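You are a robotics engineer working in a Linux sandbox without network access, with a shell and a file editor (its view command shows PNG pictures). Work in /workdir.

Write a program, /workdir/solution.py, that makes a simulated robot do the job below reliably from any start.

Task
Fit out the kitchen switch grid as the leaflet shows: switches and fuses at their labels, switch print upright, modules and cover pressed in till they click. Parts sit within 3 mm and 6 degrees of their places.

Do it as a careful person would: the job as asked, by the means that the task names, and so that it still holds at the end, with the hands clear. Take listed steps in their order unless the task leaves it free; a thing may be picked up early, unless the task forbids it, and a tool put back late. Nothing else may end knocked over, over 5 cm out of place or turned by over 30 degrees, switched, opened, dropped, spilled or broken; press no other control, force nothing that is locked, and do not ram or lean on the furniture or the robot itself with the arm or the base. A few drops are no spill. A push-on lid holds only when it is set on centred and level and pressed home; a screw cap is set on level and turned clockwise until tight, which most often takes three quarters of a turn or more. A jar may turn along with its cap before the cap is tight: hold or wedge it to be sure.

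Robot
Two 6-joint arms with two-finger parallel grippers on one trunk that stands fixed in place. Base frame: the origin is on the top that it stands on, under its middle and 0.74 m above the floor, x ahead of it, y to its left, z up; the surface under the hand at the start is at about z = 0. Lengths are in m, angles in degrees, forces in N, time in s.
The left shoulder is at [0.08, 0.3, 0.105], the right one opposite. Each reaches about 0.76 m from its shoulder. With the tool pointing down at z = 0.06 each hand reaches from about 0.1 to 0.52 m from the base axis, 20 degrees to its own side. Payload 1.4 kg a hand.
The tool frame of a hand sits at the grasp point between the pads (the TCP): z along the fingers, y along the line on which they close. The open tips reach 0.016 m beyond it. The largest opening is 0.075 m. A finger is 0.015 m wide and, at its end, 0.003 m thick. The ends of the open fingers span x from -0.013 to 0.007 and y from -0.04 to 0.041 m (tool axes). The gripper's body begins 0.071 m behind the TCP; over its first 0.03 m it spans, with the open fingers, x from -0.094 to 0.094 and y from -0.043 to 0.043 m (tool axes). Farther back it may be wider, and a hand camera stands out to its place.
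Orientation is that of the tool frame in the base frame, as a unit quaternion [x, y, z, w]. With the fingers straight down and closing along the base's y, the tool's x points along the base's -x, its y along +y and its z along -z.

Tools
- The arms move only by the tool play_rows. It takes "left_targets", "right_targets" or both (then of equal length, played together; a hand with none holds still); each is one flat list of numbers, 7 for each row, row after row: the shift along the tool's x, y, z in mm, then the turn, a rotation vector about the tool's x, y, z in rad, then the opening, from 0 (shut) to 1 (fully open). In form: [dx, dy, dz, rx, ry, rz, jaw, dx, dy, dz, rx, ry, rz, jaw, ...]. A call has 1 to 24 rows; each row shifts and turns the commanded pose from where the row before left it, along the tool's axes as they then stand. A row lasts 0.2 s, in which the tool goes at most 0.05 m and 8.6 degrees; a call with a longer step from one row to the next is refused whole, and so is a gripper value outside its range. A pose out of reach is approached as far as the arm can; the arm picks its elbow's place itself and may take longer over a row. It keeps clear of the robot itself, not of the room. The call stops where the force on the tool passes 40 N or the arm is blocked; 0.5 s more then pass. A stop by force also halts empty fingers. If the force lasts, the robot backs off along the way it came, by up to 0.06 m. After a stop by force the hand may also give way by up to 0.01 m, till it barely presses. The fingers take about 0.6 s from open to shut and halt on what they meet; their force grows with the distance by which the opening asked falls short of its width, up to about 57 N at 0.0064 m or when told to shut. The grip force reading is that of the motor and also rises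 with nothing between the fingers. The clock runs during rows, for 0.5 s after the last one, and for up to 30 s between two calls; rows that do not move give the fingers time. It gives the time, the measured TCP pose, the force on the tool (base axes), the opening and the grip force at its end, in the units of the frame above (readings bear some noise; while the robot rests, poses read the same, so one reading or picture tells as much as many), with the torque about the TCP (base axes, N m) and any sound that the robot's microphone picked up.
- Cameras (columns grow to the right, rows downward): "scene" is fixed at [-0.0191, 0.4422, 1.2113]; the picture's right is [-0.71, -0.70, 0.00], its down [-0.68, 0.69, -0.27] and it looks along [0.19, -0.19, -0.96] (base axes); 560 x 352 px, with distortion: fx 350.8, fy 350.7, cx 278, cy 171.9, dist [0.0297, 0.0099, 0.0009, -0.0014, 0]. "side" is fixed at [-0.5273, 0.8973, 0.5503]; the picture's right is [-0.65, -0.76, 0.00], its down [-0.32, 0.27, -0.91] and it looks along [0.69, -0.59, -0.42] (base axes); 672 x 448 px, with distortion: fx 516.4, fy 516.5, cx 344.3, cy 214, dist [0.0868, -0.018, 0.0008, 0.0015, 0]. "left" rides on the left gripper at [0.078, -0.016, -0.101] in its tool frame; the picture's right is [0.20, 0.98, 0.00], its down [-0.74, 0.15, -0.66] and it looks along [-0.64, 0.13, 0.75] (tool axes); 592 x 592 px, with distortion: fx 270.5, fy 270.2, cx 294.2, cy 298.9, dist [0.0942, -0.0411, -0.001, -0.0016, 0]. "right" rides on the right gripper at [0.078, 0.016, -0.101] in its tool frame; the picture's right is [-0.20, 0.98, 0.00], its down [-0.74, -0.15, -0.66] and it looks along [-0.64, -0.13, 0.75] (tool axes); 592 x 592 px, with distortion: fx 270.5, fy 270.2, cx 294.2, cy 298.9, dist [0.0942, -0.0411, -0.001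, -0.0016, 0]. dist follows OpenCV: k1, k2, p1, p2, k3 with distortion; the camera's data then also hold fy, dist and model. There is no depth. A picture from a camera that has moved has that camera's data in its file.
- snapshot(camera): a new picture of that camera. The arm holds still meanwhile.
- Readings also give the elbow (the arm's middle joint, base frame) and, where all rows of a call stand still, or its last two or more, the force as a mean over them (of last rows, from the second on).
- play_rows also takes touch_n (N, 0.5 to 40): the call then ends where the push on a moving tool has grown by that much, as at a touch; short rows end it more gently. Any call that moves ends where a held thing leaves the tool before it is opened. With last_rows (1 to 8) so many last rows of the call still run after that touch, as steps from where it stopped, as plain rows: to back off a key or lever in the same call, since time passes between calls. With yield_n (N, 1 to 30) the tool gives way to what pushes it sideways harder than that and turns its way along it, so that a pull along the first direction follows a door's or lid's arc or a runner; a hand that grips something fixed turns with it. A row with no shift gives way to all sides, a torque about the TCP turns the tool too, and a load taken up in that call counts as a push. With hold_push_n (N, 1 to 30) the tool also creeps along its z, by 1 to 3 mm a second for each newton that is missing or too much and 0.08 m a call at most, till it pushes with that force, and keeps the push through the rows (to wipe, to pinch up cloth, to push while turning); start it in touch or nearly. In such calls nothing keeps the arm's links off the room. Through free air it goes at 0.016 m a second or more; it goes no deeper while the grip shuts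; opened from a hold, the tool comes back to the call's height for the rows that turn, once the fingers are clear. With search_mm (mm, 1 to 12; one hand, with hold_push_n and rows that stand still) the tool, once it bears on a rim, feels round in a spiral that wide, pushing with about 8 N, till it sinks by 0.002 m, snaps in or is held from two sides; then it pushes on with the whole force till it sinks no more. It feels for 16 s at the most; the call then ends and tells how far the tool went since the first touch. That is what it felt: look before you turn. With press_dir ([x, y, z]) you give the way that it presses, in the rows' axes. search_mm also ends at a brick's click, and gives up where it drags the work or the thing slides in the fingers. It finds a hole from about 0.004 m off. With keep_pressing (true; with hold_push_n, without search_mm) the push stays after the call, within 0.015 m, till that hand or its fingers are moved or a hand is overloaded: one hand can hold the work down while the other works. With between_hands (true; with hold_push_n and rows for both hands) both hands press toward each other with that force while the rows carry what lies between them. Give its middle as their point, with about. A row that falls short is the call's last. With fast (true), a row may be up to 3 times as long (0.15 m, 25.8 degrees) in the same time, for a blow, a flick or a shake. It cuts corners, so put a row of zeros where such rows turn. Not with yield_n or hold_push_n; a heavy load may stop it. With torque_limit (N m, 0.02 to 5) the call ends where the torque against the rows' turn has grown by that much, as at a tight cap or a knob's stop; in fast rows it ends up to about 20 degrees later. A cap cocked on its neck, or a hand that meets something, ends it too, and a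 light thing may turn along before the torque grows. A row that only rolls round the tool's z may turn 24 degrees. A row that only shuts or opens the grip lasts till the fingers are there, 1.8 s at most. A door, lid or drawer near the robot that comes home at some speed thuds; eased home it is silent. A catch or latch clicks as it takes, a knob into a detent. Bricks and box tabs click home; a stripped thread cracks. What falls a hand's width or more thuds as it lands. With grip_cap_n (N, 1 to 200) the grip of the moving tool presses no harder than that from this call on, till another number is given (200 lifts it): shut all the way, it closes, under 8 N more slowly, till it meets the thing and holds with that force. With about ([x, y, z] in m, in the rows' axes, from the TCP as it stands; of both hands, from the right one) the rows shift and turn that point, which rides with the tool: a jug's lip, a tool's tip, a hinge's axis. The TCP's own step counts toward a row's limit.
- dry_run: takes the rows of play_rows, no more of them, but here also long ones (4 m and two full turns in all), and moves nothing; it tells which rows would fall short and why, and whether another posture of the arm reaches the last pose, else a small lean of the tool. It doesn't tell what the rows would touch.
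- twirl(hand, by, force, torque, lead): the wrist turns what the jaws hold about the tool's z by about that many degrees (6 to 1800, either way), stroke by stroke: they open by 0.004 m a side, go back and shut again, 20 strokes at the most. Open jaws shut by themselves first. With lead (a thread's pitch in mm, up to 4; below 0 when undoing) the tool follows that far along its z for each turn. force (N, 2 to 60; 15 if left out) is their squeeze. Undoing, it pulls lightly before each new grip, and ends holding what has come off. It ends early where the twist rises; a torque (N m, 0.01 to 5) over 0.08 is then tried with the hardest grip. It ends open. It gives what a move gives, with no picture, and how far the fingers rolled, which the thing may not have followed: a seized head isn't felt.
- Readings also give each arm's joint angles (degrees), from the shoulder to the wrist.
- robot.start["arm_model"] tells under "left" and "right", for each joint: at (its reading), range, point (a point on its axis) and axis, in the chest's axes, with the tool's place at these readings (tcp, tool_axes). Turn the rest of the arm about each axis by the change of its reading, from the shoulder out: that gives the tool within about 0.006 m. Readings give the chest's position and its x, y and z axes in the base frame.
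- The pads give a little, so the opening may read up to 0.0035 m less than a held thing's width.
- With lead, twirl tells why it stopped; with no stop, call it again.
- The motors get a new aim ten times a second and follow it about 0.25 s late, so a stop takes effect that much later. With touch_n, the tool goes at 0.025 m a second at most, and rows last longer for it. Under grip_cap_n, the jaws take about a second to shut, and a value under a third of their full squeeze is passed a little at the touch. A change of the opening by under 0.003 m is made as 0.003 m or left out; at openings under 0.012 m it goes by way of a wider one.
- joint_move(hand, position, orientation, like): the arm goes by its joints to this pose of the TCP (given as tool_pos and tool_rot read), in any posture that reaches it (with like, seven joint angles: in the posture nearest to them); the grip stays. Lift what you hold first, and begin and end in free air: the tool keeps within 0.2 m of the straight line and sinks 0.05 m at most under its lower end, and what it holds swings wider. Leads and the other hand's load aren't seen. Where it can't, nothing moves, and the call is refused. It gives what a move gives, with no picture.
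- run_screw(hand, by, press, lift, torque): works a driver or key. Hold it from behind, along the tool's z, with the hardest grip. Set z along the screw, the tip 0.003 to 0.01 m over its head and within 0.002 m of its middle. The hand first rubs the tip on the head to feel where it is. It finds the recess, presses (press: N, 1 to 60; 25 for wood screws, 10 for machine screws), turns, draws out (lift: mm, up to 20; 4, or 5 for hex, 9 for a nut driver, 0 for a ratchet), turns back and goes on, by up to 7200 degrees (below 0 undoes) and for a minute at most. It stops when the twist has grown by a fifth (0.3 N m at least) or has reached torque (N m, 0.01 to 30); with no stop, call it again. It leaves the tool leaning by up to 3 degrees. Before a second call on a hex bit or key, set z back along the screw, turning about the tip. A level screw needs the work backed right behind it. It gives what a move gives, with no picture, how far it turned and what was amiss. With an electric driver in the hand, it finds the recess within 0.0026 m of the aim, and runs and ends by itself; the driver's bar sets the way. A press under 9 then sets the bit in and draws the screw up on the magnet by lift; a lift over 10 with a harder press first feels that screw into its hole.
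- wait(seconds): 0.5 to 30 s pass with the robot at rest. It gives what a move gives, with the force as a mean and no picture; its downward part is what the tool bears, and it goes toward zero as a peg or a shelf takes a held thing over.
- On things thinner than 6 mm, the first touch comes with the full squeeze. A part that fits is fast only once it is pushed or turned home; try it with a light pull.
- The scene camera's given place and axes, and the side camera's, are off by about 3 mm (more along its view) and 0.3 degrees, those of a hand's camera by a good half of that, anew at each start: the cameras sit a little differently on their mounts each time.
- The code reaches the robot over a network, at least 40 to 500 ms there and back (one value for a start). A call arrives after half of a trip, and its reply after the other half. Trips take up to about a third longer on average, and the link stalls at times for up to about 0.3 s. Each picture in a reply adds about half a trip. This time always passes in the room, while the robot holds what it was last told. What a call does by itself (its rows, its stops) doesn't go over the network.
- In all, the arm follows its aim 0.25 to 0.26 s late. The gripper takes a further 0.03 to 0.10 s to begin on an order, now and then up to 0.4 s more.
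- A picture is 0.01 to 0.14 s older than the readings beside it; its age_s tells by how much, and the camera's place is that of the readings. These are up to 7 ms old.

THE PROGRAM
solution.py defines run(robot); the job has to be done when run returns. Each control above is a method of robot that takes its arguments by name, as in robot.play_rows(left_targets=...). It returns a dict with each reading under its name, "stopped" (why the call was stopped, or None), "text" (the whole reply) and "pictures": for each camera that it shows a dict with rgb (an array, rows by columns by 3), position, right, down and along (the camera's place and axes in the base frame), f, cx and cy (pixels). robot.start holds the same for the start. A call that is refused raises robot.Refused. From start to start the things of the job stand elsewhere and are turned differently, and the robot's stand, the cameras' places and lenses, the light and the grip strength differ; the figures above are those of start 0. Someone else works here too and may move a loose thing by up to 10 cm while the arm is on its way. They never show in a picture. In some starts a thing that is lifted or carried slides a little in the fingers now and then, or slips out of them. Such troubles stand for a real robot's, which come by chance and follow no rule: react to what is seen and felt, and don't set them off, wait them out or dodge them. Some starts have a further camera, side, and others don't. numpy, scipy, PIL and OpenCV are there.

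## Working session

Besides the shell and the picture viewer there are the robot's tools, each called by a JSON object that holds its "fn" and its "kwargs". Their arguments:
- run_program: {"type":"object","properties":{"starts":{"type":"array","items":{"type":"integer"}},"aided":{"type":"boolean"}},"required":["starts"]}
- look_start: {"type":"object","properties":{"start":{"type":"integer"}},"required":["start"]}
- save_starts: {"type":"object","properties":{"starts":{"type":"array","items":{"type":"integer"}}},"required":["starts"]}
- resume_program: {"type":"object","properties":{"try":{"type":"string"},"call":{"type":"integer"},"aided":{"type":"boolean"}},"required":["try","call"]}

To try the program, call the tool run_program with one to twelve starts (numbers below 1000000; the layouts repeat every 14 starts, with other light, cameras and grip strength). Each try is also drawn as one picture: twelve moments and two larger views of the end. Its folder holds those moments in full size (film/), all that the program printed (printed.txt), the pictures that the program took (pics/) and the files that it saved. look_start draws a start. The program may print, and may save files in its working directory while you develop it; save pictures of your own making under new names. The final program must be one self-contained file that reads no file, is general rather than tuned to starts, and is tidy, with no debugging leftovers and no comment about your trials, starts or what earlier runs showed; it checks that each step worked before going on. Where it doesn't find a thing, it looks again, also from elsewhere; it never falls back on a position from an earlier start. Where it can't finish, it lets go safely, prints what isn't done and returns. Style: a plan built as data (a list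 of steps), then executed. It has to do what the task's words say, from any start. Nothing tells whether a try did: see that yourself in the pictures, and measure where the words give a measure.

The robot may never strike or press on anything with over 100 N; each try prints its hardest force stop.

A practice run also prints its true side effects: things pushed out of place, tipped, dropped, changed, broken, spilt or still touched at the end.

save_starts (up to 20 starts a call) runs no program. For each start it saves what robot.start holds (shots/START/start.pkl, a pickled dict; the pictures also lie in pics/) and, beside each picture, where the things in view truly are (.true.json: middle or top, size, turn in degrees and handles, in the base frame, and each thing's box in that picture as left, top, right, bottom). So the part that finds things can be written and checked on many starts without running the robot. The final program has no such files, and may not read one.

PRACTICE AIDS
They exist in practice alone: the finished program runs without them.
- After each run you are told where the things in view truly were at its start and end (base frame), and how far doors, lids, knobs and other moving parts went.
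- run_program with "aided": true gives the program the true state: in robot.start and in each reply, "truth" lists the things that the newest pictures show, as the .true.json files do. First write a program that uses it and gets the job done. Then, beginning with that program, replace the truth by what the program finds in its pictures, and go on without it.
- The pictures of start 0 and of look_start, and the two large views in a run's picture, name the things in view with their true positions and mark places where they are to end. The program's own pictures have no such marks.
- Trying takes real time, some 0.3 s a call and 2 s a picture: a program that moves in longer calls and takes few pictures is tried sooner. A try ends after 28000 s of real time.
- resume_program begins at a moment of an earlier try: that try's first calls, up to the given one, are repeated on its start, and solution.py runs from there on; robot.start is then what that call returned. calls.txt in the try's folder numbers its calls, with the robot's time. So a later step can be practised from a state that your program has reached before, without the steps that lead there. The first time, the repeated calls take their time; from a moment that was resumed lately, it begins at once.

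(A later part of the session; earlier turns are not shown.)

```bash
cd /workdir && cat parts/50_arm.py parts/60_eyes.py
```

```text
# ---------------------------------------------------------------- an arm

AXES = np.array([(0, 0, 1), (0, 1, 0), (0, 1, 0), (0, 1, 0), (1, 0, 0), (0, 0, 1)], float)
SQUARE = np.array([0, 0, 90, 90, 90, 0]) * DEG    # readings with upper arm upright, forearm level, tool down
STIFFNESS = np.array([80, 80, 80, 10, 10, 10.0])  # of the joints, N m a radian
FRICTION = np.array([0.25, 0.45, 0.45, 0.3, 0.3, 0.3]) * DEG
PLAY = np.array([0.15, 0, 0, 0, 0.05, 0.04]) * DEG  # of the joints that no weight holds to one side
WIDEST = 0.075
FINGERTIPS = np.array(ring(6, 40, 16)) * MM
GRIPPER_BALLS = np.array([(0, 0, -6, 23), (-36, 0, -50, 83), (86, 0, -82, 25)]) * MM    # as the robot guards itself
GRIPPER_BODY = np.vstack([lattice((-78, -43, -8), np.linspace(-88, 88, 9), -62), lattice(-86, (-35, 0, 35), (-100, -150)),
                          lattice((60, 98), (-36, 0, 36), (-85, -125))]) * MM


def chain(axes, points, angles):
    """The motions of an arm's base and links when its joints are turned by these angles."""
    frames = [np.eye(4)]
    for axis, point, angle in zip(axes, points, angles):
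        R = rot(axis * angle)
        frames.append(frames[-1] @ pose(R, point - R @ point))
    return frames


class Linkage:
    """An arm's geometry. Its angles q count from the square posture, about AXES."""

    def __init__(self, start, hand):
        model = start["arm_model"][hand]
        chest = pose(np.array(start["chest axes"]).T, start["chest position"])
        self.used = [k for k, axis in enumerate(model["axis"]) if any(axis)]
        axes = np.array(model["axis"])[self.used] @ chest[:3, :3].T
        axes /= np.linalg.norm(axes, axis=1, keepdims=True)
        points = move(chest, np.array(model["point"])[self.used])
        frames = chain(axes, points, SQUARE - np.array(model["at"])[self.used] * DEG)
        self.points = np.array([move(T, p) for T, p in zip(frames, points)])
        self.signs = np.sign([T[:3, :3] @ a @ b for T, a, b in zip(frames, axes, AXES)])
        self.home = pose(np.diag([-1, 1, -1]), move(frames[-1] @ chest, model["tcp"]))
        self.low, self.high = np.sort(self.signs * (np.array(model["range"])[self.used].T * DEG - SQUARE), axis=0)
        self.base = self.points[0] * (1, 1, 0)
        self.wrist = np.array([self.points[5, 0], self.base[1], self.points[4, 2]])

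    def angles(self, readings):
        return self.signs * (np.array(readings)[self.used] * DEG - SQUARE)

    def frames(self, q):
        return chain(AXES, self.points, q)

    def forward(self, q):
        return self.frames(q)[-1] @ self.home

    def screws(self, q):
        """The twist of the tool, about the base frame's origin, for a turn of each joint."""
        return np.array([adjoint(T) @ np.r_[skew(p) @ a, a] for T, p, a in zip(self.frames(q), self.points, AXES)]).T

    def torques(self, q, point, force):
        return np.r_[force, skew(point) @ force] @ self.screws(q)

    def weight(self, q):
        """Roughly what gravity loads each joint with."""
        frames, p = self.frames(q), self.points
        masses = ((0, p[0]), (1.2, (p[1] + p[2]) / 2), (1.0, (p[2] + p[3]) / 2), (0.45, p[4]), (0.4, p[5]),
                  (0.7, move(self.home, (0.005, 0, -0.1))))
        loads = np.array([9.81 * m * np.r_[0, 0, -1, -y, x, 0]
                          for m, (x, y, _) in ((m, move(T, at)) for T, (m, at) in zip(frames[1:], masses))])
        return (np.cumsum(loads[::-1], 0)[::-1] * self.screws(q).T).sum(1)

    def inverse(self, T):
        """The angles, elbow up, for a pose of the tool; None beyond its reach."""
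        motion = T @ inv(self.home)
        x, y, z = move(motion, self.wrist) - self.base
        yaw = np.arctan2(y, x)
        R = rot((0, 0, -yaw)) @ motion[:3, :3]
        pitch, side, roll = np.arctan2(R[0, 2], R[2, 2]), -np.arcsin(R[1, 2]), np.arctan2(R[1, 0], R[1, 1])
        shoulder, elbow, knuckle, wrist = ((p - self.base) @ (1, 0, 1j) for p in (*self.points[1:4], self.wrist))
        upper, fore = elbow - shoulder, knuckle - elbow
        span = np.hypot(x, y) + 1j * z - (wrist - knuckle) * np.exp(-1j * pitch) - shoulder
        cosine = (abs(span) ** 2 - abs(upper) ** 2 - abs(fore) ** 2) / (2 * abs(upper * fore))
        if abs(cosine) > 0.985:
            return None
        bend = np.arccos(cosine) - np.angle(upper / fore)
        lift = np.angle((upper + fore * np.exp(-1j * bend)) / span)
        return np.array([yaw, lift, bend, pitch - lift - bend, side, roll])

    def rods(self, q):
        """The arm as rods: both ends and a radius each."""
        frames = self.frames(q)
        shoulder, elbow, knuckle = (move(frames[k], self.points[k]) for k in (1, 2, 3))
        tool = frames[-1] @ self.home
        return [(self.base, shoulder, 0.045), (shoulder, elbow, 0.04), (elbow, knuckle, 0.04),
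                (knuckle, move(tool, (-0.044, 0, -0.1)), 0.05)]


class Arm:
    """Moves an arm whose soft joints trail their aim and truly stand somewhat off their readings."""

    def __init__(self, robot, hand):
        self.robot, self.hand = robot, hand
        self.links = Linkage(robot.start, hand)
        self.errors = np.zeros(24)    # six each: joints' offsets, their sag for each N m, the base's and the tool's pose
        self.lag = np.array([-FRICTION, FRICTION])
        self.jaw, self.clicks, self.adrift, self.busy = 1.0, 0, True, True
        self.outline = FINGERTIPS     # with the corners of what it holds, in the tool's frame
        self.parked = np.array([0.25 * np.sign(self.links.base[1]), -0.25, 0.1, -0.9, 0, 0])
        self.q = self.links.angles(robot.start[hand + "_joint angles"])
        self.read(robot.start)
        self.barred = []              # readings that the robot would not take
        self.aim, self.goal, self.slack = self.motors, self.q, np.zeros(6)
        self.camera_as_read = inv(self.links.forward(self.motors)) @ camera_pose(robot.start["pictures"][hand])
        self.camera = self.camera_as_read

    def read(self, reply):
        """Takes the readings in; the tool's position refines the joint angles, which are rounded coarsely."""
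        q = self.links.angles(reply[self.hand + "_joint angles"])
        place, screws = self.links.forward(q)[:3, 3], self.links.screws(q)
        J = screws[:3] - skew(place) @ screws[3:]
        self.take_up(q + J.T @ np.linalg.solve(J @ J.T + 0.01 * np.eye(3), reply[self.hand + "_tool_pos"] - place))
        self.opening = reply[self.hand + "_opening"]
        self.force = np.array(reply[self.hand + "_contact_force"])

    def take_up(self, motors):
        self.motors, self.q = motors, np.clip(self.q, motors - PLAY, motors + PLAY)

    def error_terms(self, q):
        """The twist of the tool, about the base frame's origin, that each of the errors makes."""
        screws = self.links.screws(q)
        return np.hstack([screws, screws * self.links.weight(q), adjoint(shift(*self.links.base)), adjoint(self.tool(q))])

    def faults(self, q):
        """What the errors add to the joints' angles, before the arm and after it."""
        offsets, sag, base, tool = self.errors.reshape(4, 6)
        foot = shift(*self.links.base)
        return offsets + sag * self.links.weight(q), foot @ twist(base) @ inv(foot), twist(tool)

    def tool(self, q=None):
        """Where the tool truly is at these readings."""
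        q = self.q if q is None else q
        angles, before, after = self.faults(q)
        return before @ self.links.forward(q + angles) @ after

    def solve(self, T):
        """The readings at which the tool truly is at T; None beyond its reach."""
        _, before, after = self.faults(self.q)
        q = self.links.inverse(inv(before) @ T @ inv(after))
        return None if q is None else q - self.faults(q - self.errors[:6])[0]

    def snap(self):
        picture = self.robot.snapshot(camera=self.hand)["pictures"][self.hand]
        q = self.links.inverse(camera_pose(picture) @ inv(self.camera_as_read))
        self.take_up(self.motors if q is None else q)
        view = View(picture, self.tool() @ self.camera, draw_fingers(self.opening).placed(inv(self.camera)))
        view.q = self.q
        return view

    def rows(self, path):
        poses = [self.links.forward(q) for q in path]
        return [np.r_[untwist(inv(a) @ b) / (MM, MM, MM, 1, 1, 1), self.jaw] for a, b in zip(poses, poses[1:])]

    def accepts(self, way, stops):
        """Whether the robot would go along a way and then to each of these readings."""
        way = way[::-1][::len(way) // (24 - len(stops)) + 1][::-1]
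        rows = self.rows([self.aim] + way + stops)
        return "fall short" not in self.robot.dry_run(**{self.hand + "_targets": np.ravel(rows).tolist()})["text"]

    def play(self, aims, **options):
        """Sends the joints' aims as rows, as finely cut as rows must be."""
        rows, last = [], self.aim
        for aim in aims:
            distance, angle = apart(self.links.forward(last), self.links.forward(aim))
            count = int(max(distance / 0.035, angle / (6.5 * DEG), np.abs(aim - last).max() / (7 * DEG))) + 1
            rows += self.rows(np.linspace(last, aim, count + 1))
            last = aim
        for first in range(0, len(rows), 24):
            reply = self.robot.play_rows(**{self.hand + "_targets": np.ravel(rows[first:first + 24]).tolist()}, **options)
            self.read(reply)
            self.clicks += any(sound in str(reply.get("heard")) for sound in ("snap", "click"))
            if reply["stopped"] or "out of reach" in reply["text"]:
                if not reply["stopped"]:
                    self.barred.append(last)
                self.aim, self.goal, self.slack, self.adrift = self.motors, self.q, np.zeros(6), True
                raise Trouble(reply["stopped"] or "the arm fell short")
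        self.aim = last

    def follow(self, path, push=None):
        """Goes through these readings, leading each joint by its friction; push adds torques to each step."""
        aims = []
        for q, torque in zip(path, np.zeros(len(path)) if push is None else push):
            self.slack = np.clip(self.slack + 3 * (q - self.goal), *self.lag)
            self.goal = q
            aims.append(np.clip(q + self.slack + torque / STIFFNESS, self.links.low, self.links.high))
        self.play(aims)

    def take_stock(self):
        """After a move in free air: learns how far each joint trailed, and goes on from where it is."""
        trailed = np.clip(self.aim - self.q, -4 * FRICTION, 4 * FRICTION)
        self.lag += 0.6 * (trailed - self.lag) * (self.lag == self.slack)
        self.lag = self.lag.mean(0) + np.outer((-0.5, 0.5), np.maximum(self.lag[1] - self.lag[0], FRICTION))
        self.goal, self.slack = self.q, trailed

    def line(self, T, step=0.012):
        """Readings along the straight way from the present goal to T."""
        start = self.tool(self.goal)
        distance, angle = apart(start, T)
        way = untwist(inv(start) @ T)
        path = [self.solve(start @ twist(way * s)) for s in np.linspace(0, 1, int(max(distance / step, angle / 0.1)) + 2)[1:]]
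        if any(q is None for q in path):
            raise Trouble("the way leads out of reach")
        return path

    def glide(self, T, step=0.012):
        path = self.line(T, step)
        self.follow(path + path[-1:])
        self.take_stock()

    def settle(self, T, point, within):
        """Creeps up to T until the given point of the tool is level with its place to within so much."""
        for _ in range(7):
            miss = move(self.tool(), point) - move(T, point)
            if np.linalg.norm(miss * (1, 1, 0.5)) < within and apart(self.tool(), T)[1] < 0.7 * DEG:
                return
            self.follow(self.line(T))
            self.take_stock()

    def set_jaws(self, opening):
        self.jaw = float(np.clip(opening / WIDEST, 0, 1))
        self.play([self.aim])

    def anchor(self):
        """Gives the robot an outright aim again, after a stop has left it unknown."""
        T = self.links.forward(self.goal)
        try:
            self.read(self.robot.joint_move(hand=self.hand, position=T[:3, 3].tolist(),
                                            orientation=Rotation.from_matrix(T[:3, :3]).as_quat().tolist()))
        except self.robot.Refused:
            return
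        self.aim, self.slack, self.adrift = self.goal, np.zeros(6), False


# ---------------------------------------------------------------- knowing where things are

UNMODELLED = spread(0.5, 0.5, 0.5, 0.2, 0.2, 0.2)    # of the tool's pose, beyond the joints' errors
ARM_DOUBT = np.r_[np.array([1, 1, 1, 2.2, 2.2, 2.2, 0, 0.12, 0.2, 0.4, 0.4, 0]) * DEG,
                  np.diag(spread(8, 8, 4, 0.6, 0.6, 0)) ** 0.5, np.diag(spread(1.2, 1.2, 1.5, 0.25, 0.25, 0.25)) ** 0.5]
GOOD_FIT = 0.3
CRUISE = 0.085                                       # what a travelling hand and its load stay above
GRID_PAINT = [
    ("black", np.array([((k - 2.5) * PITCH + dx, side * y, 0) for k in range(6) for dx in (-5, 5)
                        for side in (-1, 1) for y in (24, 34, 44)]) * MM),
    ("light", np.array([(side * x, y, 0) for side in (-1, 1) for x in (82, 96) for y in range(-60, 61, 15)]
                      + [(x, side * 62, 0) for side in (-1, 1) for x in range(-75, 76, 15)]) * MM),
    ("wood", np.array([(side * 112, y, -30) for side in (-1, 1) for y in range(-60, 61, 15)]
                      + [(x, side * 82, -30) for side in (-1, 1) for x in range(-75, 76, 15)]) * MM),
]


def paint_match(view, W):
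    """How well the least well matched of the empty grid's colours shows, with the grid at W."""
    shares = []
    for colour, points in GRID_PAINT:
        seen = move(inv(view.T) @ W, points)
        seen = seen[view.sees(seen) & ~hidden(points, move(inv(W), view.T[:3, 3]), GRID.shape.solids, -0.5 * MM)]
        shares.append(view.likeness(sample(view.image, view.pixels(seen)), colour).sum() / (len(seen) + 8) if len(seen) else 0)
    return min(shares)


def gap(points, a, b):
    """Distances of the points from the line between a and b."""
    along = np.clip((points - a) @ (b - a) / ((b - a) @ (b - a)), 0, 1)
    return np.linalg.norm(points - a - np.outer(along, b - a), axis=1)


class Bench:
    """The arms, the grid with what is fitted in it, and one filter for the arms' errors and the grid's pose."""

    def __init__(self, robot):
        self.robot = robot
        self.arms = [Arm(robot, hand) for hand in ("left", "right")]
        self.cov = np.diag(np.r_[ARM_DOUBT, ARM_DOUBT, 0.008, 0.008, 0.001, 0, 0, 3 * DEG] ** 2)
        self.grid, self.assembly = None, GRID.shape
        self.calibrated = []

    def other(self, arm):
        return self.arms[1 - self.arms.index(arm)]

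    def scene(self, picture=None):
        """A view of the fixed camera, with the robot's own parts as blockers."""
        view = View(picture or self.robot.snapshot(camera="scene")["pictures"]["scene"])
        rods = [(np.zeros(3), np.array([0, 0, 0.05]), 0.05), (np.zeros(3), np.array([0, 0, 0.9]), 0.025)]
        for arm in self.arms:
            rods += arm.links.rods(arm.q) + [(*move(arm.tool(), [(-0.03, y, -0.07), (0.03, 0, -0.08)]), 0.05)
                                             for y in (-0.03, 0.03)]
            rods.append((arm.links.base + (-0.01, -0.08, 0), arm.links.base + (-0.01, 0.08, 0), 0.045))
        view.blockers = [rod(*r) @ view.T for r in rods]
        return view

    def measure(self, arm, view, shape, W=None, doubt=0, good=GOOD_FIT, **search):
        """Fits a shape that is expected at W (None: the grid) and learns from it. Gives the pose as this
        arm sees it from here, or None."""
        own = slice(24 * self.arms.index(arm), 24 * self.arms.index(arm) + 24)
        H = np.zeros((6, len(self.cov)))
        if W is None:
            W, H[:, -6:] = self.grid, np.eye(6)
        H[:, own] = -adjoint(inv(W)) @ arm.error_terms(view.q)
        view.T = arm.tool(view.q) @ arm.camera
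        expected = inv(view.T) @ W
        cov = H @ self.cov @ H.T + doubt + carried(UNMODELLED, inv(W) @ arm.tool(view.q))
        fit = view.track(shape, expected, cov, **search)
        if fit.score < good:
            return None
        gain = self.cov @ H.T @ np.linalg.inv(cov)
        change = gain @ untwist(inv(expected) @ fit.T)
        self.cov -= gain @ (cov - np.linalg.inv(fit.info + np.linalg.inv(cov))) @ gain.T
        self.cov[own, own] += np.diag((0.01 * ARM_DOUBT) ** 2)
        for each, errors in zip(self.arms, change[:-6].reshape(2, 24)):
            each.errors = each.errors + errors
        self.grid = self.grid @ twist(change[-6:])
        view.T = arm.tool(view.q) @ arm.camera
        return view.T @ fit.T

    def clearance(self, arm, q):
        """Roughly how far the gripper stays from the rest of the robot, with the other arm parked."""
        balls, radii = move(arm.tool(q), GRIPPER_BALLS[:, :3]), GRIPPER_BALLS[:, 3]
        other, foot = self.other(arm), arm.links.base
        (_, shoulder, _), (_, elbow, _) = arm.links.rods(q)[:2]
        rods = [(foot + (0, 0, 0.05), shoulder, 0.032), (shoulder, elbow, 0.015), (np.zeros(3), np.array([0, 0, 0.9]), 0.064)]
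        rods += [(each.links.base + (-0.01, -0.072, 0.013), each.links.base + (-0.01, 0.072, 0.013), 0.042) for each in self.arms]
        rods += other.links.rods(other.parked)[:3]
        return min((gap(balls, a, b) - radii - r).min() for a, b, r in rods)

    def allows(self, arm, q, spare=3 * DEG, clearance=-0.015):
        """Whether the arm can take these readings with its gripper clear of the bench, the grid and the robot."""
        if q is None or (q < arm.links.low + spare).any() or (q > arm.links.high - spare).any():
            return False
        if any(np.abs(q - barred).max() < 3 * DEG for barred in arm.barred):
            return False
        return self.room(move(arm.tool(q), GRIPPER_BODY), 0.022).min() > 0.005 and self.clearance(arm, q) > clearance

    def room(self, points, cover):
        """How far the points are from the grid, and from the bench were it covered so high."""
        points, heights = move(inv(self.grid), points), points[:, 2]
        boxes = ((0.1, 0.07, 0), (0.08, 0.055, cover))
        return np.min([heights - cover] + [np.linalg.norm(np.maximum(np.c_[np.abs(points[:, :2]), points[:, 2]] - box, 0), axis=1)
                                           for box in boxes], 0)

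    def raised(self, arm, q):
        """Readings near q at which the hand and its load are at travelling height."""
        high = np.r_[q[0], arm.links.inverse(shift(*arm.links.base + (0.34, 0, 0.15)) @ turn(y=-8 * DEG) @ DOWN)[1:4],
                     q[4] / 2, q[5]]
        for candidate in np.linspace(q, high, 15):
            if move(arm.tool(candidate), arm.outline)[:, 2].min() > CRUISE - MM:
                break
        return candidate

    def lifted(self, arm, q):
        """Readings on the way straight up from q, to travelling height or as far as the arm can."""
        T, path = arm.tool(q), [q]
        rise = CRUISE - move(T, arm.outline)[:, 2].min()
        for z in np.linspace(0, rise, int(rise / 0.015) + 2)[1:] if rise > 0 else ():
            q = arm.solve(shift(z=z) @ T)
            if not self.allows(arm, q, DEG):
                break
            path.append(q)
        return path

    def route(self, arm, goal):
        """Up, over all that lies on the bench, and down to the given readings."""
        if self.other(arm).busy:
            self.park(self.other(arm))
        up, down = self.lifted(arm, arm.goal), self.lifted(arm, goal)[::-1]
        count = int(np.abs(down[0] - up[-1]).max() / (6 * DEG)) + 2
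        return up[1:] + [self.raised(arm, q) for q in np.linspace(up[-1], down[0], count)] + down

    def travel(self, arm, goal):
        if goal is None:
            raise Trouble("the way leads out of reach")
        path, arm.busy = self.route(arm, goal), True
        arm.follow(path + [goal])
        if arm.adrift:
            arm.anchor()
        arm.take_stock()

    def park(self, arm):
        arm.busy, other = False, self.other(arm)
        busy, other.busy = other.busy, False
        self.travel(arm, arm.parked)
        arm.busy, other.busy = False, busy

    def viewpoint(self, arm, place, spin=0.0):
        """Readings at which the hand's camera has the place in view, with the hand spun about the upright."""
        x, y = place[:2] - arm.links.base[:2]
        reach, bearing = np.hypot(x, y), np.arctan2(y, x)
        near = move(shift(*place), ring(0.03, 0.03, 0) + [(0, 0, 0)])
        blockers, best = draw_fingers(WIDEST).solids, (np.inf, None)
        options = itertools.product(np.arange(-0.09, 0.4, 0.03), (0, 0.04, -0.04, 0.08, -0.08), (0, 12, 24, 36))
        for cost, back, aside, lean in sorted((20 * abs(b) + 30 * abs(a) + l / 20, b, a, l) for b, a, l in options):
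            T = (shift(*arm.links.base) @ turn(z=bearing) @ shift(reach - back, aside, 0.125) @ turn(y=-lean * DEG)
                 @ turn(z=spin) @ DOWN)
            if cost < best[0] and T[0, 3] < 0.46 and self.allows(arm, arm.solve(T), clearance=0.015):
                seen = move(inv(T @ arm.camera), near)
                blind = hidden(move(inv(T), near), arm.camera[:3, 3], blockers, 0)
                blind |= (np.abs(seen[:, :2]) > seen[:, 2:]).any(1)
                best = min(best, (cost + 3 * blind.sum(), arm.solve(T)), key=lambda option: option[0])
        return best

    def look(self, arm, place, spin=0.0):
        goal = self.viewpoint(arm, place, spin)[1]
        if goal is None:
            return None
        arm.jaw = 1.0
        self.travel(arm, goal)
        return arm.snap()

    def grid_hints(self, view):
        """Poses that the grid may have in this view, the likeliest first."""
        thing = Thing("grid", GRID, "plain")
        poses = [match(view, thing, place, [shift(z=GRID_TOP * MM)], 0.7, 24)[0].W for _, place in spots(view, thing)[:6]]
        T = inv(view.T)
        poses = [view.T @ view.search(GRID.shape, T @ W, spread(8, 8, 0.1, 0.1, 0.1, 5), GRID_PAINT, (1.5, 1, 1, 1))
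                 for W in poses]
        return sorted(poses, key=lambda W: -paint_match(view, W))

    def calibrate(self, arm):
        """Looks at the grid from several sides, which tells the joints' errors; the fingers tell the camera's seat."""
        seats, seen = [], 0
        for spin, aside in ((0, 0), (0, 0.06), (50, 0), (95, -0.02), (-50, 0), (-95, 0.02)):
            view = self.look(arm, move(self.grid, (aside, 0.02, 0)), spin * DEG)
            if view is None:
                continue
            fingers = draw_fingers(arm.opening)
            fingers.solids, view.blockers = [], []
            fit = view.track(fingers, inv(arm.camera_as_read), spread(3, 2, 3, 0.1, 0.1, 0.1), blurs=(4, 3, 2, 1.5, 1, 1))
            if fit.score > 0.4:
                seats.append(untwist(fit.T @ arm.camera_as_read))
            view.blockers = draw_fingers(arm.opening).placed(fit.T)
            if seats:
                arm.camera = arm.camera_as_read @ inv(twist(np.median(seats, 0)))
            wide = dict(paint=GRID_PAINT, blurs=(8, 6, 4, 3, 2, 1.5, 1, 1), tries=800) if seen < 3 else {}
            seen += self.measure(arm, view, self.assembly, **wide) is not None
        if seen < 2 or not seats:
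            raise Trouble("the grid does not show clearly")
        self.calibrated.append(arm)
```

```bash
cd /workdir && cat parts/65_finder.py
```

```text
# ---------------------------------------------------------------- finding the loose things

ON_BENCH = spread(3, 3, 1.2, 0.15, 0.15, 6)
CELL = 0.004                                    # of the map of the bench
FLIP = turn(z=np.pi)


def print_contrast(view, T):
    """How strongly a line of print shows on the raised half of the rocker of a switch at T."""
    light = view.tones_at(move(T, rocker(np.linspace(-6, 6, 25), (1, 1.5, 5, 6, 7, 8, 11.5, 12))))[:, 0].reshape(8, -1)
    ground = light[[0, 1, 6, 7]].mean(0)
    return abs((light[2:6] - ground).mean()) + (light[2:6] - ground).std()


def upright(view, form, T):
    """Of a switch's two poses that look alike but for the print, the one that the print tells."""
    return max((T, T @ FLIP), key=lambda T: print_contrast(view, T)) if form is SWITCH else T


def genuine(view, thing, fit):
    """Whether what was fitted has the thing's own marks: its colour, and a pocket or print on its top."""
    form, T = thing.form, fit.T
    face = move(T, form.face)
    seen = view.sees(face)
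    if seen.mean() < 0.6:
        return False
    tones = view.tones_at(face[seen])
    brightness, redness, _ = np.median(tones[np.argsort(tones[:, 0])[:len(tones) // 2]], 0)
    outline = view.stands_out(form.shape, T, hue(thing))
    hollow = np.median(view.tones_at(move(T, POCKET))[:, 0]) - np.median(view.tones_at(move(T, HOLDER.face))[:, 0]) < -0.55
    log('  genuine', view.n, thing.name, thing.colour, (view.T @ T)[:2, 3], np.array([fit.score, outline, brightness, redness, hollow]))
    if form is SWITCH:
        ink = print_contrast(view, T)
        shade = hue(thing) != "plain" or (ink - brightness > 0.95) == (thing.colour == "black")
        return outline > 0.5 and not hollow and ink > 0.14 and shade
    if form is HOLDER:
        return outline > 0.1 and hollow and brightness > -0.4
    if form is CARRIER:
        return thing.colour == "brown" or (redness > 0.25) == (thing.colour == "red")
    return outline > 0.35 and (brightness < -0.25) == (thing.colour == "black")


class Finder(Bench):
    """Keeps the views that the hands have had of the bench, and finds things in them."""

    def __init__(self, robot):
        super().__init__(robot)
        self.views, self.main = [], None
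        self.clutter = np.full((2 * np.round(np.ptp(BENCH, axis=0) / 2 / CELL).astype(int) + 1)[::-1], np.nan)

    def find_grid(self):
        view = self.scene(self.robot.start["pictures"]["scene"])
        for W in self.grid_hints(view)[:3]:
            self.grid = W if np.sin(yaw_of(W)) < 0 else W @ FLIP
            self.main = min(self.arms, key=lambda arm: np.linalg.norm(arm.links.base - W[:3, 3]))
            self.calibrate(self.main)
            return

    def look(self, arm, place, spin=0.0):
        view = super().look(arm, place, spin)
        if view is not None:
            view.arm, view.place, view.spent, view.finds = arm, place, [], {}
            self.views.append(view)
            self.survey(view)
        return view

    def inspect(self, place):
        """A view of the place from the arm that suits it best."""
        arm = min(self.arms, key=lambda arm: self.viewpoint(arm, place)[0] + 2 * (not arm.busy) + 2 * (arm not in self.calibrated))
        if arm not in self.calibrated:
            self.calibrate(arm)
        return self.look(arm, place)

    def survey(self, view):
        """Notes in the map where this view shows anything but bare wood."""
        centre = np.r_[BENCH.mean(0), 0]
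        flat, seen = view.plan(centre, np.ptp(BENCH, axis=0) / 2, CELL)
        foreign = (view.likeness(flat, "wood") < 0.02) | (np.linalg.norm(edge_field(flat, 1), axis=2) > 0.9)
        seen = cv2.erode(np.uint8(seen & self.cells(view.place, 0.17)), np.ones((5, 5))) > 0
        self.clutter[seen] = foreign[seen]

    def cells(self, place, size):
        """The cells of the map within a square round the place."""
        xs, ys = (centre + (np.arange(count) - count // 2) * CELL for centre, count in zip(BENCH.mean(0), self.clutter.shape[::-1]))
        return np.outer(np.abs(ys - place[1]) < size, np.abs(xs - place[0]) < size)

    def bare(self, place, size):
        """Whether only wood has been seen round the place; None while some of it has not been seen."""
        cells = self.cells(place, size)
        if cv2.blur(np.nan_to_num(self.clutter) * cells, (9, 9)).max() > 0.25:
            return False
        return None if np.isnan(self.clutter[cells]).mean() > 0.15 else True

    def guesses(self, view, thing):
        """For each place where the view seems to show such a thing, a few rough poses."""
        rests = [shift(z=rest * MM) for rest in thing.form.rests]
        if thing.rating:
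            eye = view.T[:3, 3]
            for score, P in prints(view, thing.rating, np.r_[view.place[:2], 0.034], 0.25):
                if score > 0.67 and not self.on_grid(P[:3, 3]):
                    along = [(eye[2] - rest[2, 3] - CAP * MM) / (eye[2] - P[2, 3]) for rest in rests]
                    yield [pose(P[:3, :3], (eye + (P[:3, 3] - eye) * s) * (1, 1, 0)) @ rest for s, rest in zip(along, rests)]
        else:
            for place in [place for place in self.hints(view, thing) if np.linalg.norm((place - view.place)[:2]) < 0.3][:10]:
                yield [find.W for find in match(view, thing, place, rests)[:3] if find.colour > 0.15]

    def recognise(self, view, thing, guesses):
        """The best fit from these rough poses, in the base frame, if it is the thing."""
        starts = [upright(view, thing.form, inv(view.T) @ W) for W in guesses]
        fits = [view.refine(thing.form.shape, T, T, ON_BENCH + spread(0, 0, 2, 1, 1, 0)) for T in starts]
        best = max(fits, key=lambda fit: fit.score, default=None)
        if best is None or best.score < 0.2:
            return None
        best = best._replace(T=upright(view, thing.form, best.T))
        W = view.T @ best.T
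        return best._replace(T=shift(*W[:3, 3]) @ turn(z=yaw_of(W))) if genuine(view, thing, best) else None

    def on_grid(self, place):
        return (np.abs(move(inv(self.grid), place)[:2]) < (0.1, 0.07)).all()

    def on_robot(self, place):
        return np.linalg.norm(place[:2]) < 0.05 or any((np.abs(place - arm.links.base - (-0.01, 0, 0))[:2] < (0.042, 0.1)).all()
                                                       for arm in self.arms)

    def hints(self, view, thing):
        return [place for _, place in spots(view, thing) if not self.on_grid(place) and not self.on_robot(place)]

    def sightings(self, thing, least=0.0):
        """Each view with a pose at which it shows such a thing that may still be there; new and central ones first."""
        key = thing.name, thing.colour
        for view in self.views[::-1]:
            if key not in view.finds:
                view.T = view.arm.tool(view.q) @ view.arm.camera
                fits = filter(None, (self.recognise(view, thing, guesses) for guesses in self.guesses(view, thing)))
                view.finds[key] = sorted(fits, key=lambda fit: np.linalg.norm(fit.T[:3, 3] - view.place))
                view.fields.clear()
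            for fit in view.finds[key]:
                if fit.score > least and all(np.linalg.norm((fit.T[:3, 3] - place)[:2]) > 0.02 for place in view.spent):
                    yield view, fit.T

    def forget(self, place):
        for view in self.views:
            view.spent.append(place)

    def places_to_look(self, thing):
        """Doubtful sightings, what the fixed camera hints at, and then the whole bench."""
        visited, hints = [], self.hints(self.scene(), thing)[:3]
        sweep = [np.array([x, self.grid[1, 3] + y, 0.02]) for y in (-0.18, 0.18, -0.36, 0.36, 0, -0.54, 0.54) for x in (0.16, 0.36)]
        sweep.sort(key=lambda place: max([0] + [k for k, view in enumerate(self.views)
                                                if np.linalg.norm((view.place - place)[:2]) < 0.1]))
        while True:
            places = [W[:3, 3] for _, W in self.sightings(thing)] + hints + sweep
            places = [place for place in places if all(np.linalg.norm((place - other)[:2]) > 0.03 for other in visited)]
            if not places:
                return
            visited.append(places[0])
            yield places[0]

    def find(self, thing, lead=None):
        """The thing's pose in a new view from close by; lead is where to look first."""
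        places = self.places_to_look(thing)
        fresh = None if lead is None else self.inspect(lead)
        for _ in range(40):
            view, W = next(self.sightings(thing, thing.form.sure), (None, None))
            if W is not None and view is fresh and np.linalg.norm((W[:3, 3] - view.place)[:2]) < 0.04:
                W = self.measure(view.arm, view, thing.form.shape, W, ON_BENCH, good=0.2)
                if W is not None:
                    return W
            place = next(places, None) if W is None else move(W, middle(thing.form.shape))
            if place is None:
                break
            if W is not None:
                self.forget(place)
            fresh = self.inspect(place)
        raise Trouble(f"the {thing.name} is not to be seen")
```

```bash
cd /workdir && cat parts/70_job.py
```

```text
# ---------------------------------------------------------------- the job

Take = namedtuple("Take", "cost arm grip")
GRASPED = spread(1.5, 0.5, 1.5, 0.6, 0.4, 0.6)  # of a thing just taken, about the fingertips
SLID = spread(4, 0.5, 4, 0.7, 9, 0.7)           # and of one that has moved between them
AT_TIPS = shift(z=TIP)
APPROACH = 0.032
HOVER = 0.026                                   # of a plate over the grid, with the fingers just clear of the fuse carriers
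HOPS = [(0, 0), (1.1, 0), (-1.1, 0), (0, 0.9), (0, -0.9)]   # mm off a slot, try after try
GAPE = 0.009                                    # by which the open jaws are wider than the thing
FINGER_CORNERS = np.vstack(draw_fingers(MM).corners[:4])
U = (MM, MM, MM, DEG, DEG, DEG)


class Load:
    """A thing in a hand. held is its pose in the tool's frame, stop where to set it down unless it may go onward."""

    def __init__(self, thing, arm, held, origin, stop):
        self.thing, self.shape, self.arm, self.held = thing, thing.form.shape, arm, held
        self.origin, self.stop, self.onward = origin, stop, stop is None
        self.width, self.setbacks = arm.opening, 0
        self.view = self.mask = None

    def where(self):
        return self.arm.tool() @ self.held

    def grip(self):
        return Grip(inv(self.held), self.width, 0, 0)

    def lost(self):
        return self.arm.opening < self.width / 2

    def gauge(self, doubt):
        """Measures how it sits in the hand, and keeps the picture."""
        arm, view = self.arm, self.arm.snap()
        fit = view.track(self.shape, inv(arm.camera) @ self.held, doubt)
        log('gauge', round(fit.score, 2), untwist(inv(AT_TIPS) @ arm.camera @ fit.T @ inv(self.held) @ AT_TIPS) / U, arm.opening)
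        self.held, self.view = arm.camera @ fit.T, view
        self.mask = view.outline(self.shape, fit.T, 1) > view.outline(draw_fingers(arm.opening), inv(arm.camera), 3)
        arm.outline = np.vstack([FINGERTIPS, move(self.held, np.vstack(self.shape.corners))])

    def check(self):
        """Makes sure that it still sits as it did. Gives the view, with the load as a blocker."""
        if self.lost():
            raise Trouble(f"the {self.thing.name} has slipped out")
        view = self.arm.snap()
        drift = view.drift(self.view, self.mask)
        log('drift', drift)
        if drift > 1.3:
            raise Trouble(f"the {self.thing.name} has slid in the fingers")
        view.blockers += self.shape.placed(inv(self.arm.camera) @ self.held)
        return view


class Job(Finder):
    def __init__(self, robot):
        super().__init__(robot)
        self.load, self.lead, self.last, self.pressed = None, None, None, False

    def strain(self, arm, W, grip):
        """How awkward it is for the arm to come down on a thing at W with this grip."""
        T = W @ grip.pose
        if T[2, 2] > -0.6:
            return NEVER
        fingers = FINGER_CORNERS + np.sign(FINGER_CORNERS) * (0, grip.width / 2 + 0.005, 0)
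        q = arm.solve(T)
        if (not self.allows(arm, q) or not self.allows(arm, arm.solve(shift(z=0.045) @ T))
                or self.room(move(T, fingers), 0).min() < 1.5 * MM):
            return NEVER
        reach = np.linalg.norm((T[:3, 3] - arm.links.base)[:2])
        return (8 * (1 + T[2, 2]) + 10 * max(reach - 0.35, 0) + 10 * max(abs(q[5]) - 105 * DEG, 0)
                + 150 * max(0.02 - self.clearance(arm, q), 0))

    def feasible(self, take, W):
        """Asks the robot about a grip that brings the gripper near its body."""
        arm, T = take.arm, W @ take.grip.pose
        if self.clearance(arm, arm.solve(T)) > 0.03:
            return True
        arm.jaw = (take.grip.width + GAPE) / WIDEST
        stops = [arm.solve(shift(x, y, z) @ T) for z in (APPROACH, -0.003) for x, y, _ in ring(0.004, 0.004, 0)]
        if all(q is not None for q in stops) and arm.accepts(self.route(arm, stops[0]), stops):
            return True
        log('refused', arm.hand, take.grip.lean, take.grip.width, self.clearance(arm, arm.solve(T)))
        return False

    def takes(self, thing, W, grips=None):
        takes = [Take(self.strain(arm, W, grip) + 0.5 * (not arm.busy) + 2 * (arm not in self.calibrated)
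                      + 3 * (grip.askew > 0) + grip.askew / 20, arm, grip)
                 for arm in self.arms for grip in grips or thing.form.grips]
        return sorted((take for take in takes if take.cost < NEVER), key=lambda take: take.cost)

    def direct(self, thing, W, seats):
        """The ways to take the thing at W straight to one of its seats, the best first."""
        takes = self.takes(thing, W, [grip for grip in thing.form.grips if grip.cost < NEVER])
        takes = [Take(cost + grip.cost + 2 * min(self.strain(arm, self.grid @ seat, grip) for seat in seats), arm, grip)
                 for cost, arm, grip in takes]
        return sorted((take for take in takes if take.cost < 12), key=lambda take: take.cost)

    def free_places(self, arm, seat, size):
        """Places on the bench that are not known to be taken, those handiest for this arm and for the seat first."""
        places = lattice(np.arange(0.16, 0.53 - size, 0.02), np.arange(-0.7, 0.7, 0.02))
        strains = {each: np.abs(np.linalg.norm(places - each.links.base, axis=1) - 0.28) for each in self.arms}
        fitters = [each for each in self.arms if each is self.main or np.linalg.norm((self.grid @ seat)[:3, 3] - each.links.base) < 0.41]
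        strains = strains[arm] + 2 * np.min([strains[each] for each in fitters], 0) + 0.1 * np.linalg.norm(places - self.grid[:3, 3], axis=1)
        chosen = []
        for place in places[np.argsort(strains)]:
            if ((np.abs(move(inv(self.grid), place)[:2]) > np.array([0.125, 0.095]) + size).any()
                    and all(np.linalg.norm(place - other) > 0.07 for other in chosen) and self.bare(place, size) is not False):
                chosen.append(place)
                yield place

    def stopover(self, thing, takes, seats):
        """Where to set the thing down, turned how and with which of these takes, so that it can go on to its seat."""
        size = max(0.04, 0.9 * radius(thing.form.shape))
        for _ in range(5 if takes else 0):
            options = []
            for place in itertools.islice(self.free_places(takes[0].arm, seats[0], size), 6):
                unseen = 0 if self.bare(place, size) else NEVER if self.load else 0.5
                for goal in (shift(*place) @ turn(z=yaw) for yaw in np.arange(8) * np.pi / 4):
                    cost, take = min(((unseen + take.cost + self.strain(take.arm, goal, take.grip), take) for take in takes),
                                     key=lambda option: option[0])
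                    if cost < NEVER:
                        options += [(cost + onward.cost, take, goal) for onward in self.direct(thing, goal, seats)[:1]]
            if not options:
                break
            cost, take, goal = min(options, key=lambda option: option[0])
            log('relay', cost, take.arm.hand, take.grip.lean, take.grip.width, goal[:3, 3], yaw_of(goal) / DEG)
            if not self.load:
                self.inspect(goal[:3, 3])
            if self.bare(goal[:3, 3], size) is not False:
                return take, goal
        raise Trouble(f"there is no way to bring the {thing.name} within reach")

    def pick(self, thing, W, take, stop=None):
        """Takes the thing up from where it stands."""
        _, arm, grip = take
        if arm not in self.calibrated:
            self.calibrate(arm)
        arm.jaw = (grip.width + GAPE) / WIDEST
        above = shift(z=APPROACH)
        self.travel(arm, arm.solve(above @ W @ grip.pose))
        for _ in range(3):
            W = self.measure(arm, arm.snap(), thing.form.shape, W, ON_BENCH, good=0.25)
            if W is None:
                raise Trouble(f"the {thing.name} is no longer where it was")
            distance, angle = apart(arm.tool(), above @ W @ grip.pose)
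            log('pick', distance, angle / DEG)
            if distance < 0.008 and angle < 6 * DEG:
                break
            arm.glide(above @ W @ grip.pose)
        arm.glide(shift(z=0.02) @ W @ grip.pose)
        arm.glide(shift(z=0.002) @ W @ grip.pose)
        arm.settle(W @ grip.pose, (0, 0, TIP), 1.2 * MM)
        off = untwist(inv(arm.tool() @ AT_TIPS) @ W @ grip.pose @ AT_TIPS) * (1, 0, 1, 0, 1, 0)
        self.forget(move(W, middle(thing.form.shape)))
        arm.set_jaws(0)
        arm.take_stock()
        log('opening', arm.opening, arm.force, off / U)
        width = arm.opening + 1.3 * MM
        if not (20 * MM < width if grip.askew else abs(width - grip.width) < 2.8 * MM):
            raise Trouble(f"the jaws did not close on the {thing.name}")
        self.clutter[self.cells(W[:3, 3], radius(thing.form.shape) + 0.02)] = np.nan
        self.load = load = Load(thing, arm, AT_TIPS @ twist(off) @ inv(grip.pose @ AT_TIPS), W, stop)
        load.gauge(carried(GRASPED, inv(load.held) @ AT_TIPS) + spread(4, 4, 0, 0, 0, 0.6 * grip.askew) * (grip.askew > 0))
        arm.glide(above @ arm.tool())

    def let_go(self, arm, wider=0.009):
        arm.set_jaws(arm.opening + wider)
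        self.load, arm.outline = None, FINGERTIPS
        arm.take_stock()
        arm.glide(shift(z=APPROACH) @ arm.tool())

    def set_down(self, goal):
        load, arm = self.load, self.load.arm
        self.travel(arm, arm.solve(shift(z=0.015) @ goal @ inv(load.held)))
        load.check()
        home = goal @ inv(load.held)
        arm.settle(shift(z=0.005) @ home, load.held[:3, 3], 3 * MM)
        arm.follow(arm.line(shift(z=-0.003) @ home, 0.002))
        self.push(arm, 0, 2)
        log('set down', untwist(inv(goal) @ load.where()) / U, arm.force)
        arm.follow([arm.q] * 2)
        self.lead = goal[:3, 3]
        self.let_go(arm)

    def push(self, arm, first, last):
        """Ramps a downward force on the fingertips up or down."""
        forces = np.linspace(first, last, int(abs(last - first) / (1.5 if last > first else 8)) + 2)[1:]
        tips = move(arm.tool(), (0, 0, TIP))
        arm.follow([arm.goal] * len(forces), [arm.links.torques(arm.goal, tips, np.array([0, 0, -force])) for force in forces])

    def press(self, arm, most):
        """Presses harder and harder until something clicks, and eases off."""
        force, clicks = 0, arm.clicks
        with suppress(Trouble):
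            while arm.clicks == clicks and force < most:
                step = 10 if not force else 5 if arm.force[2] < 30 else 2.5
                self.push(arm, force, force + step)
                force += step
                log('    press', force, arm.tool()[:3, 3] / MM, arm.force, arm.clicks - clicks)
            self.push(arm, force, 0)

    def align(self, seat, height, within):
        """Brings the load so high over its seat, by sight. Gives the seat's pose as the arm sees it."""
        load, arm = self.load, self.load.arm
        for k in range(6):
            grid = self.measure(arm, load.check(), self.assembly)
            if grid is None:
                raise Trouble("the grid does not show clearly")
            miss = untwist(inv(shift(z=height) @ grid @ seat) @ load.where())
            log('miss', miss / U)
            if np.abs(miss[:2]).max() < within and abs(miss[2]) < 3 * MM and np.abs(miss[3:]).max() < DEG:
                break
            goal = shift(z=height) @ grid @ seat @ inv(load.held)
            if miss[2] > 0.008:
                arm.glide(shift(z=0.003) @ goal)
            arm.settle(goal, load.held[:3, 3], 0.7 * within)
        return grid @ seat

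    def best_seat(self, seats):
        strain, k = min((self.strain(self.load.arm, self.grid @ seat, self.load.grip()), k) for k, seat in enumerate(seats))
        return seats[k] if strain < NEVER else None

    def lower(self, W, height):
        """Lowers the load to so high over its seat at W. Gives the height that it has got to."""
        load, arm = self.load, self.load.arm
        arm.follow(arm.line(shift(z=height) @ W @ inv(load.held), 0.0025))
        log('   ', untwist(inv(W) @ load.where()) / U, arm.force, arm.clicks)
        return (inv(W) @ load.where())[2, 3]

    def insert(self, seat):
        load, arm, depth = self.load, self.load.arm, BODY * MM
        snaps = load.thing.form is not CARRIER
        self.travel(arm, arm.solve(shift(z=depth + 0.02) @ self.grid @ seat @ inv(load.held)))
        for x, y in HOPS:
            W, clicks = self.align(seat @ shift(x * MM, y * MM), depth + 0.003, 0.6 * MM), arm.clicks
            with suppress(Trouble):
                if self.lower(W, 0.009) < 0.014:
                    self.lower(W, 0)
                    if arm.clicks == clicks:
                        self.press(arm, 55 if snaps else 10)
            log('   ', untwist(inv(W) @ load.where()) / U, arm.force, arm.clicks - clicks)
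            if arm.clicks > clicks if snaps else (inv(W) @ load.where())[2, 3] < 0.004:
                return self.let_go(arm)
            arm.glide(shift(z=depth + 0.005) @ W @ inv(load.held))
        raise Trouble(f"the {load.thing.name} does not go in")

    def proud(self, arm, thing, seat):
        """How far the thing is seen to stand out of its seat; None if it is not in its slot."""
        view, shape = arm.snap(), thing.form.shape
        fingers = view.blockers
        view.blockers = fingers + shape.placed(inv(view.T) @ self.grid @ seat)
        grid = self.measure(arm, view, self.assembly)
        if grid is None:
            return None
        view.blockers = fingers + self.assembly.placed(inv(view.T) @ grid)
        T = inv(view.T) @ grid @ seat
        fit = view.track(shape, T @ shift(z=0.002), spread(0.4, 0.4, 4, 1, 1, 0.7))
        log('seated', round(fit.score, 2), untwist(inv(T) @ fit.T) / U)
        return (inv(T) @ fit.T)[2, 3] if fit.score > 0.4 else None

    def fetch(self, thing, seats):
        """Gets the thing into a hand that can take it to one of its seats, by way of other places if need be."""
        for _ in range(5):
            if self.load is None:
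                lead, self.lead = self.lead, None
                W = self.find(thing, lead)
                self.lead = W[:3, 3]
                take, stop = next((take for take in self.direct(thing, W, seats) if self.feasible(take, W)), None), None
                log(thing.name, W[:3, 3], yaw_of(W) / DEG, take and (take.arm.hand, take.cost, take.grip.lean))
                if take is None:
                    takes = itertools.islice((take for take in self.takes(thing, W)[:40] if self.feasible(take, W)), 8)
                    take, stop = self.stopover(thing, list(takes), seats)
                self.pick(thing, W, take, stop)
            load, seat = self.load, self.best_seat(seats)
            if load.onward and seat is not None:
                return seat
            if load.stop is None and thing.form is CARRIER:
                load.stop = self.stopover(thing, [Take(0, load.arm, load.grip())], seats)[1]
            self.set_down(load.origin if load.stop is None else load.stop)
        raise Trouble(f"the {thing.name} does not come within reach")

    def fit(self, thing, seats):
        seat = self.fetch(thing, seats)
        arm = self.load.arm
        self.insert(seat)
        self.proud(arm, thing, seat)
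        self.assembly, self.lead = self.assembly.plus(thing.form.shape, seat), None

    def lay(self, thing, seat):
        """Lets a plate sink over the modules from as low as the fingers can hold it."""
        seat = self.fetch(thing, [shift(z=HOVER) @ turn(z=angle) for angle in (0, np.pi)])
        load, arm = self.load, self.load.arm
        self.travel(arm, arm.solve(shift(z=0.015) @ self.grid @ seat @ inv(load.held)))
        self.align(seat, 0, 0.5 * MM)
        self.let_go(arm, 0.006)
        self.lead, self.last = None, arm

    def plate_offset(self, arm, thing, seat):
        """Gives the seat's pose as the arm sees it, and how far from it the plate lies."""
        view, shape = arm.snap(), thing.form.shape
        fingers = view.blockers
        view.blockers = fingers + shape.placed(inv(view.T) @ self.grid @ seat)
        grid = self.measure(arm, view, self.assembly, good=0.25)
        if grid is None:
            raise Trouble("the grid does not show clearly")
        view.blockers = fingers + self.assembly.placed(inv(view.T) @ grid @ shift(z=-MM))
        T = inv(view.T) @ grid @ seat
        fit = view.track(shape, T @ shift(z=0.002), spread(2, 2, 5, 4, 3, 1))
        log('lies', round(fit.score, 2), untwist(inv(T) @ fit.T) / U)
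        if fit.score < GOOD_FIT:
            raise Trouble(f"the {thing.name} does not show clearly")
        return grid @ seat, inv(T) @ fit.T

    def press_home(self, thing, seat):
        """Presses a plate down with the shut fingers, and nudges it on where it hangs on the modules."""
        arm, top = self.last, bounds(thing.form.shape)[1][2]
        attitude, clicks = pose(arm.tool()[:3, :3]) @ inv(AT_TIPS), arm.clicks
        arm.set_jaws(0)
        for x in (0, 0, 0.04, -0.04, 0, 0.07, -0.07, None):
            W, off = self.plate_offset(arm, thing, seat)
            hangs = move(off, thing.form.face)[:, 2].max() > top + 0.005
            if self.pressed and not hangs and (thing.form is FRAME or arm.clicks > clicks):
                self.assembly, self.pressed = self.assembly.plus(thing.form.shape, seat, 0.3), False
                return
            if x is None:
                break
            home = shift(*move(W @ off, (x, 0, top))) @ attitude
            arm.glide(shift(z=0.025) @ home)
            arm.settle(shift(z=0.02) @ home, (0, 0, TIP), 1.5 * MM)
            arm.follow(arm.line(home, 0.004))
            log('touch', untwist(inv(home) @ arm.tool()) / U, arm.force, hangs)
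            if hangs:
                back = move(W, (x, 0, top)) - move(W @ off, (x, 0, top))
                for reach in (1.5, 3):
                    arm.follow(arm.line(shift(*back[:2] * reach, -0.004) @ home, 0.001))
            self.press(arm, 55 if thing.form is COVER and not hangs else 12)
            self.pressed = not hangs
            arm.glide(shift(z=0.045) @ home)
        raise Trouble(f"the {thing.name} does not go home")

    def recover(self):
        """After a trouble: brings empty hands clear, and measures anew how a load sits."""
        if self.load and self.load.lost():
            self.lead, self.load = self.load.where()[:3, 3] * (1, 1, 0), None
        load = self.load
        for arm in self.arms:
            if arm.busy and not (load and load.arm is arm):
                self.let_go(arm)
        if load:
            load.setbacks += 1
            load.onward &= load.setbacks < 2
            self.travel(load.arm, load.arm.solve(shift(z=0.05) @ load.origin @ inv(load.held)))
            load.gauge(carried(SLID, inv(load.held) @ AT_TIPS))

    def do(self, step, *args):
        for attempt in range(8):
            try:
                if attempt:
                    self.recover()
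                step(self, *args)
                return True
            except Trouble as trouble:
                log('TROUBLE', trouble)
        return False

    def finish(self):
        for arm in self.arms:
            if arm.busy:
                self.park(arm)


def slot(column, row, z):
    return shift((column - 2.5) * PITCH * MM, row * ROW * MM, z * MM)


SWITCHES = [("oven", "red"), ("hob", "black"), ("hood", "grey"), ("microwave", "yellow"), ("fridge", "green"), ("washer", "blue")]
RATINGS = {"3 A": "red", "5 A": "black", "13 A": "brown"}
PLAN = [(Job.find_grid,)]
PLAN += [(Job.fit, Thing(f"{name} switch", SWITCH, colour), [slot(k, 1, -BODY)]) for k, (name, colour) in enumerate(SWITCHES)]
PLAN += [(Job.fit, Thing("fuse module", HOLDER, "white"), [slot(k, -1, -BODY) @ turn(z=a) for a in (0, np.pi)]) for k in range(6)]
PLAN += [(Job.fit, Thing(f"{rating} fuse carrier", CARRIER, RATINGS[rating], rating), [slot(k, -1, HEAD - BODY - STEM) @ turn(z=a) for a in (0, np.pi)])
         for k, rating in enumerate(("13 A", "3 A", "3 A", "13 A", "5 A", "13 A"))]
PLAN += [(step, thing, shift(z=height * MM)) for thing, height in ((Thing("locking frame", FRAME, "black"), 3), (Thing("cover", COVER, "white"), 7))
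         for step in (Job.lay, Job.press_home)]


def log(*a):
    pass
```

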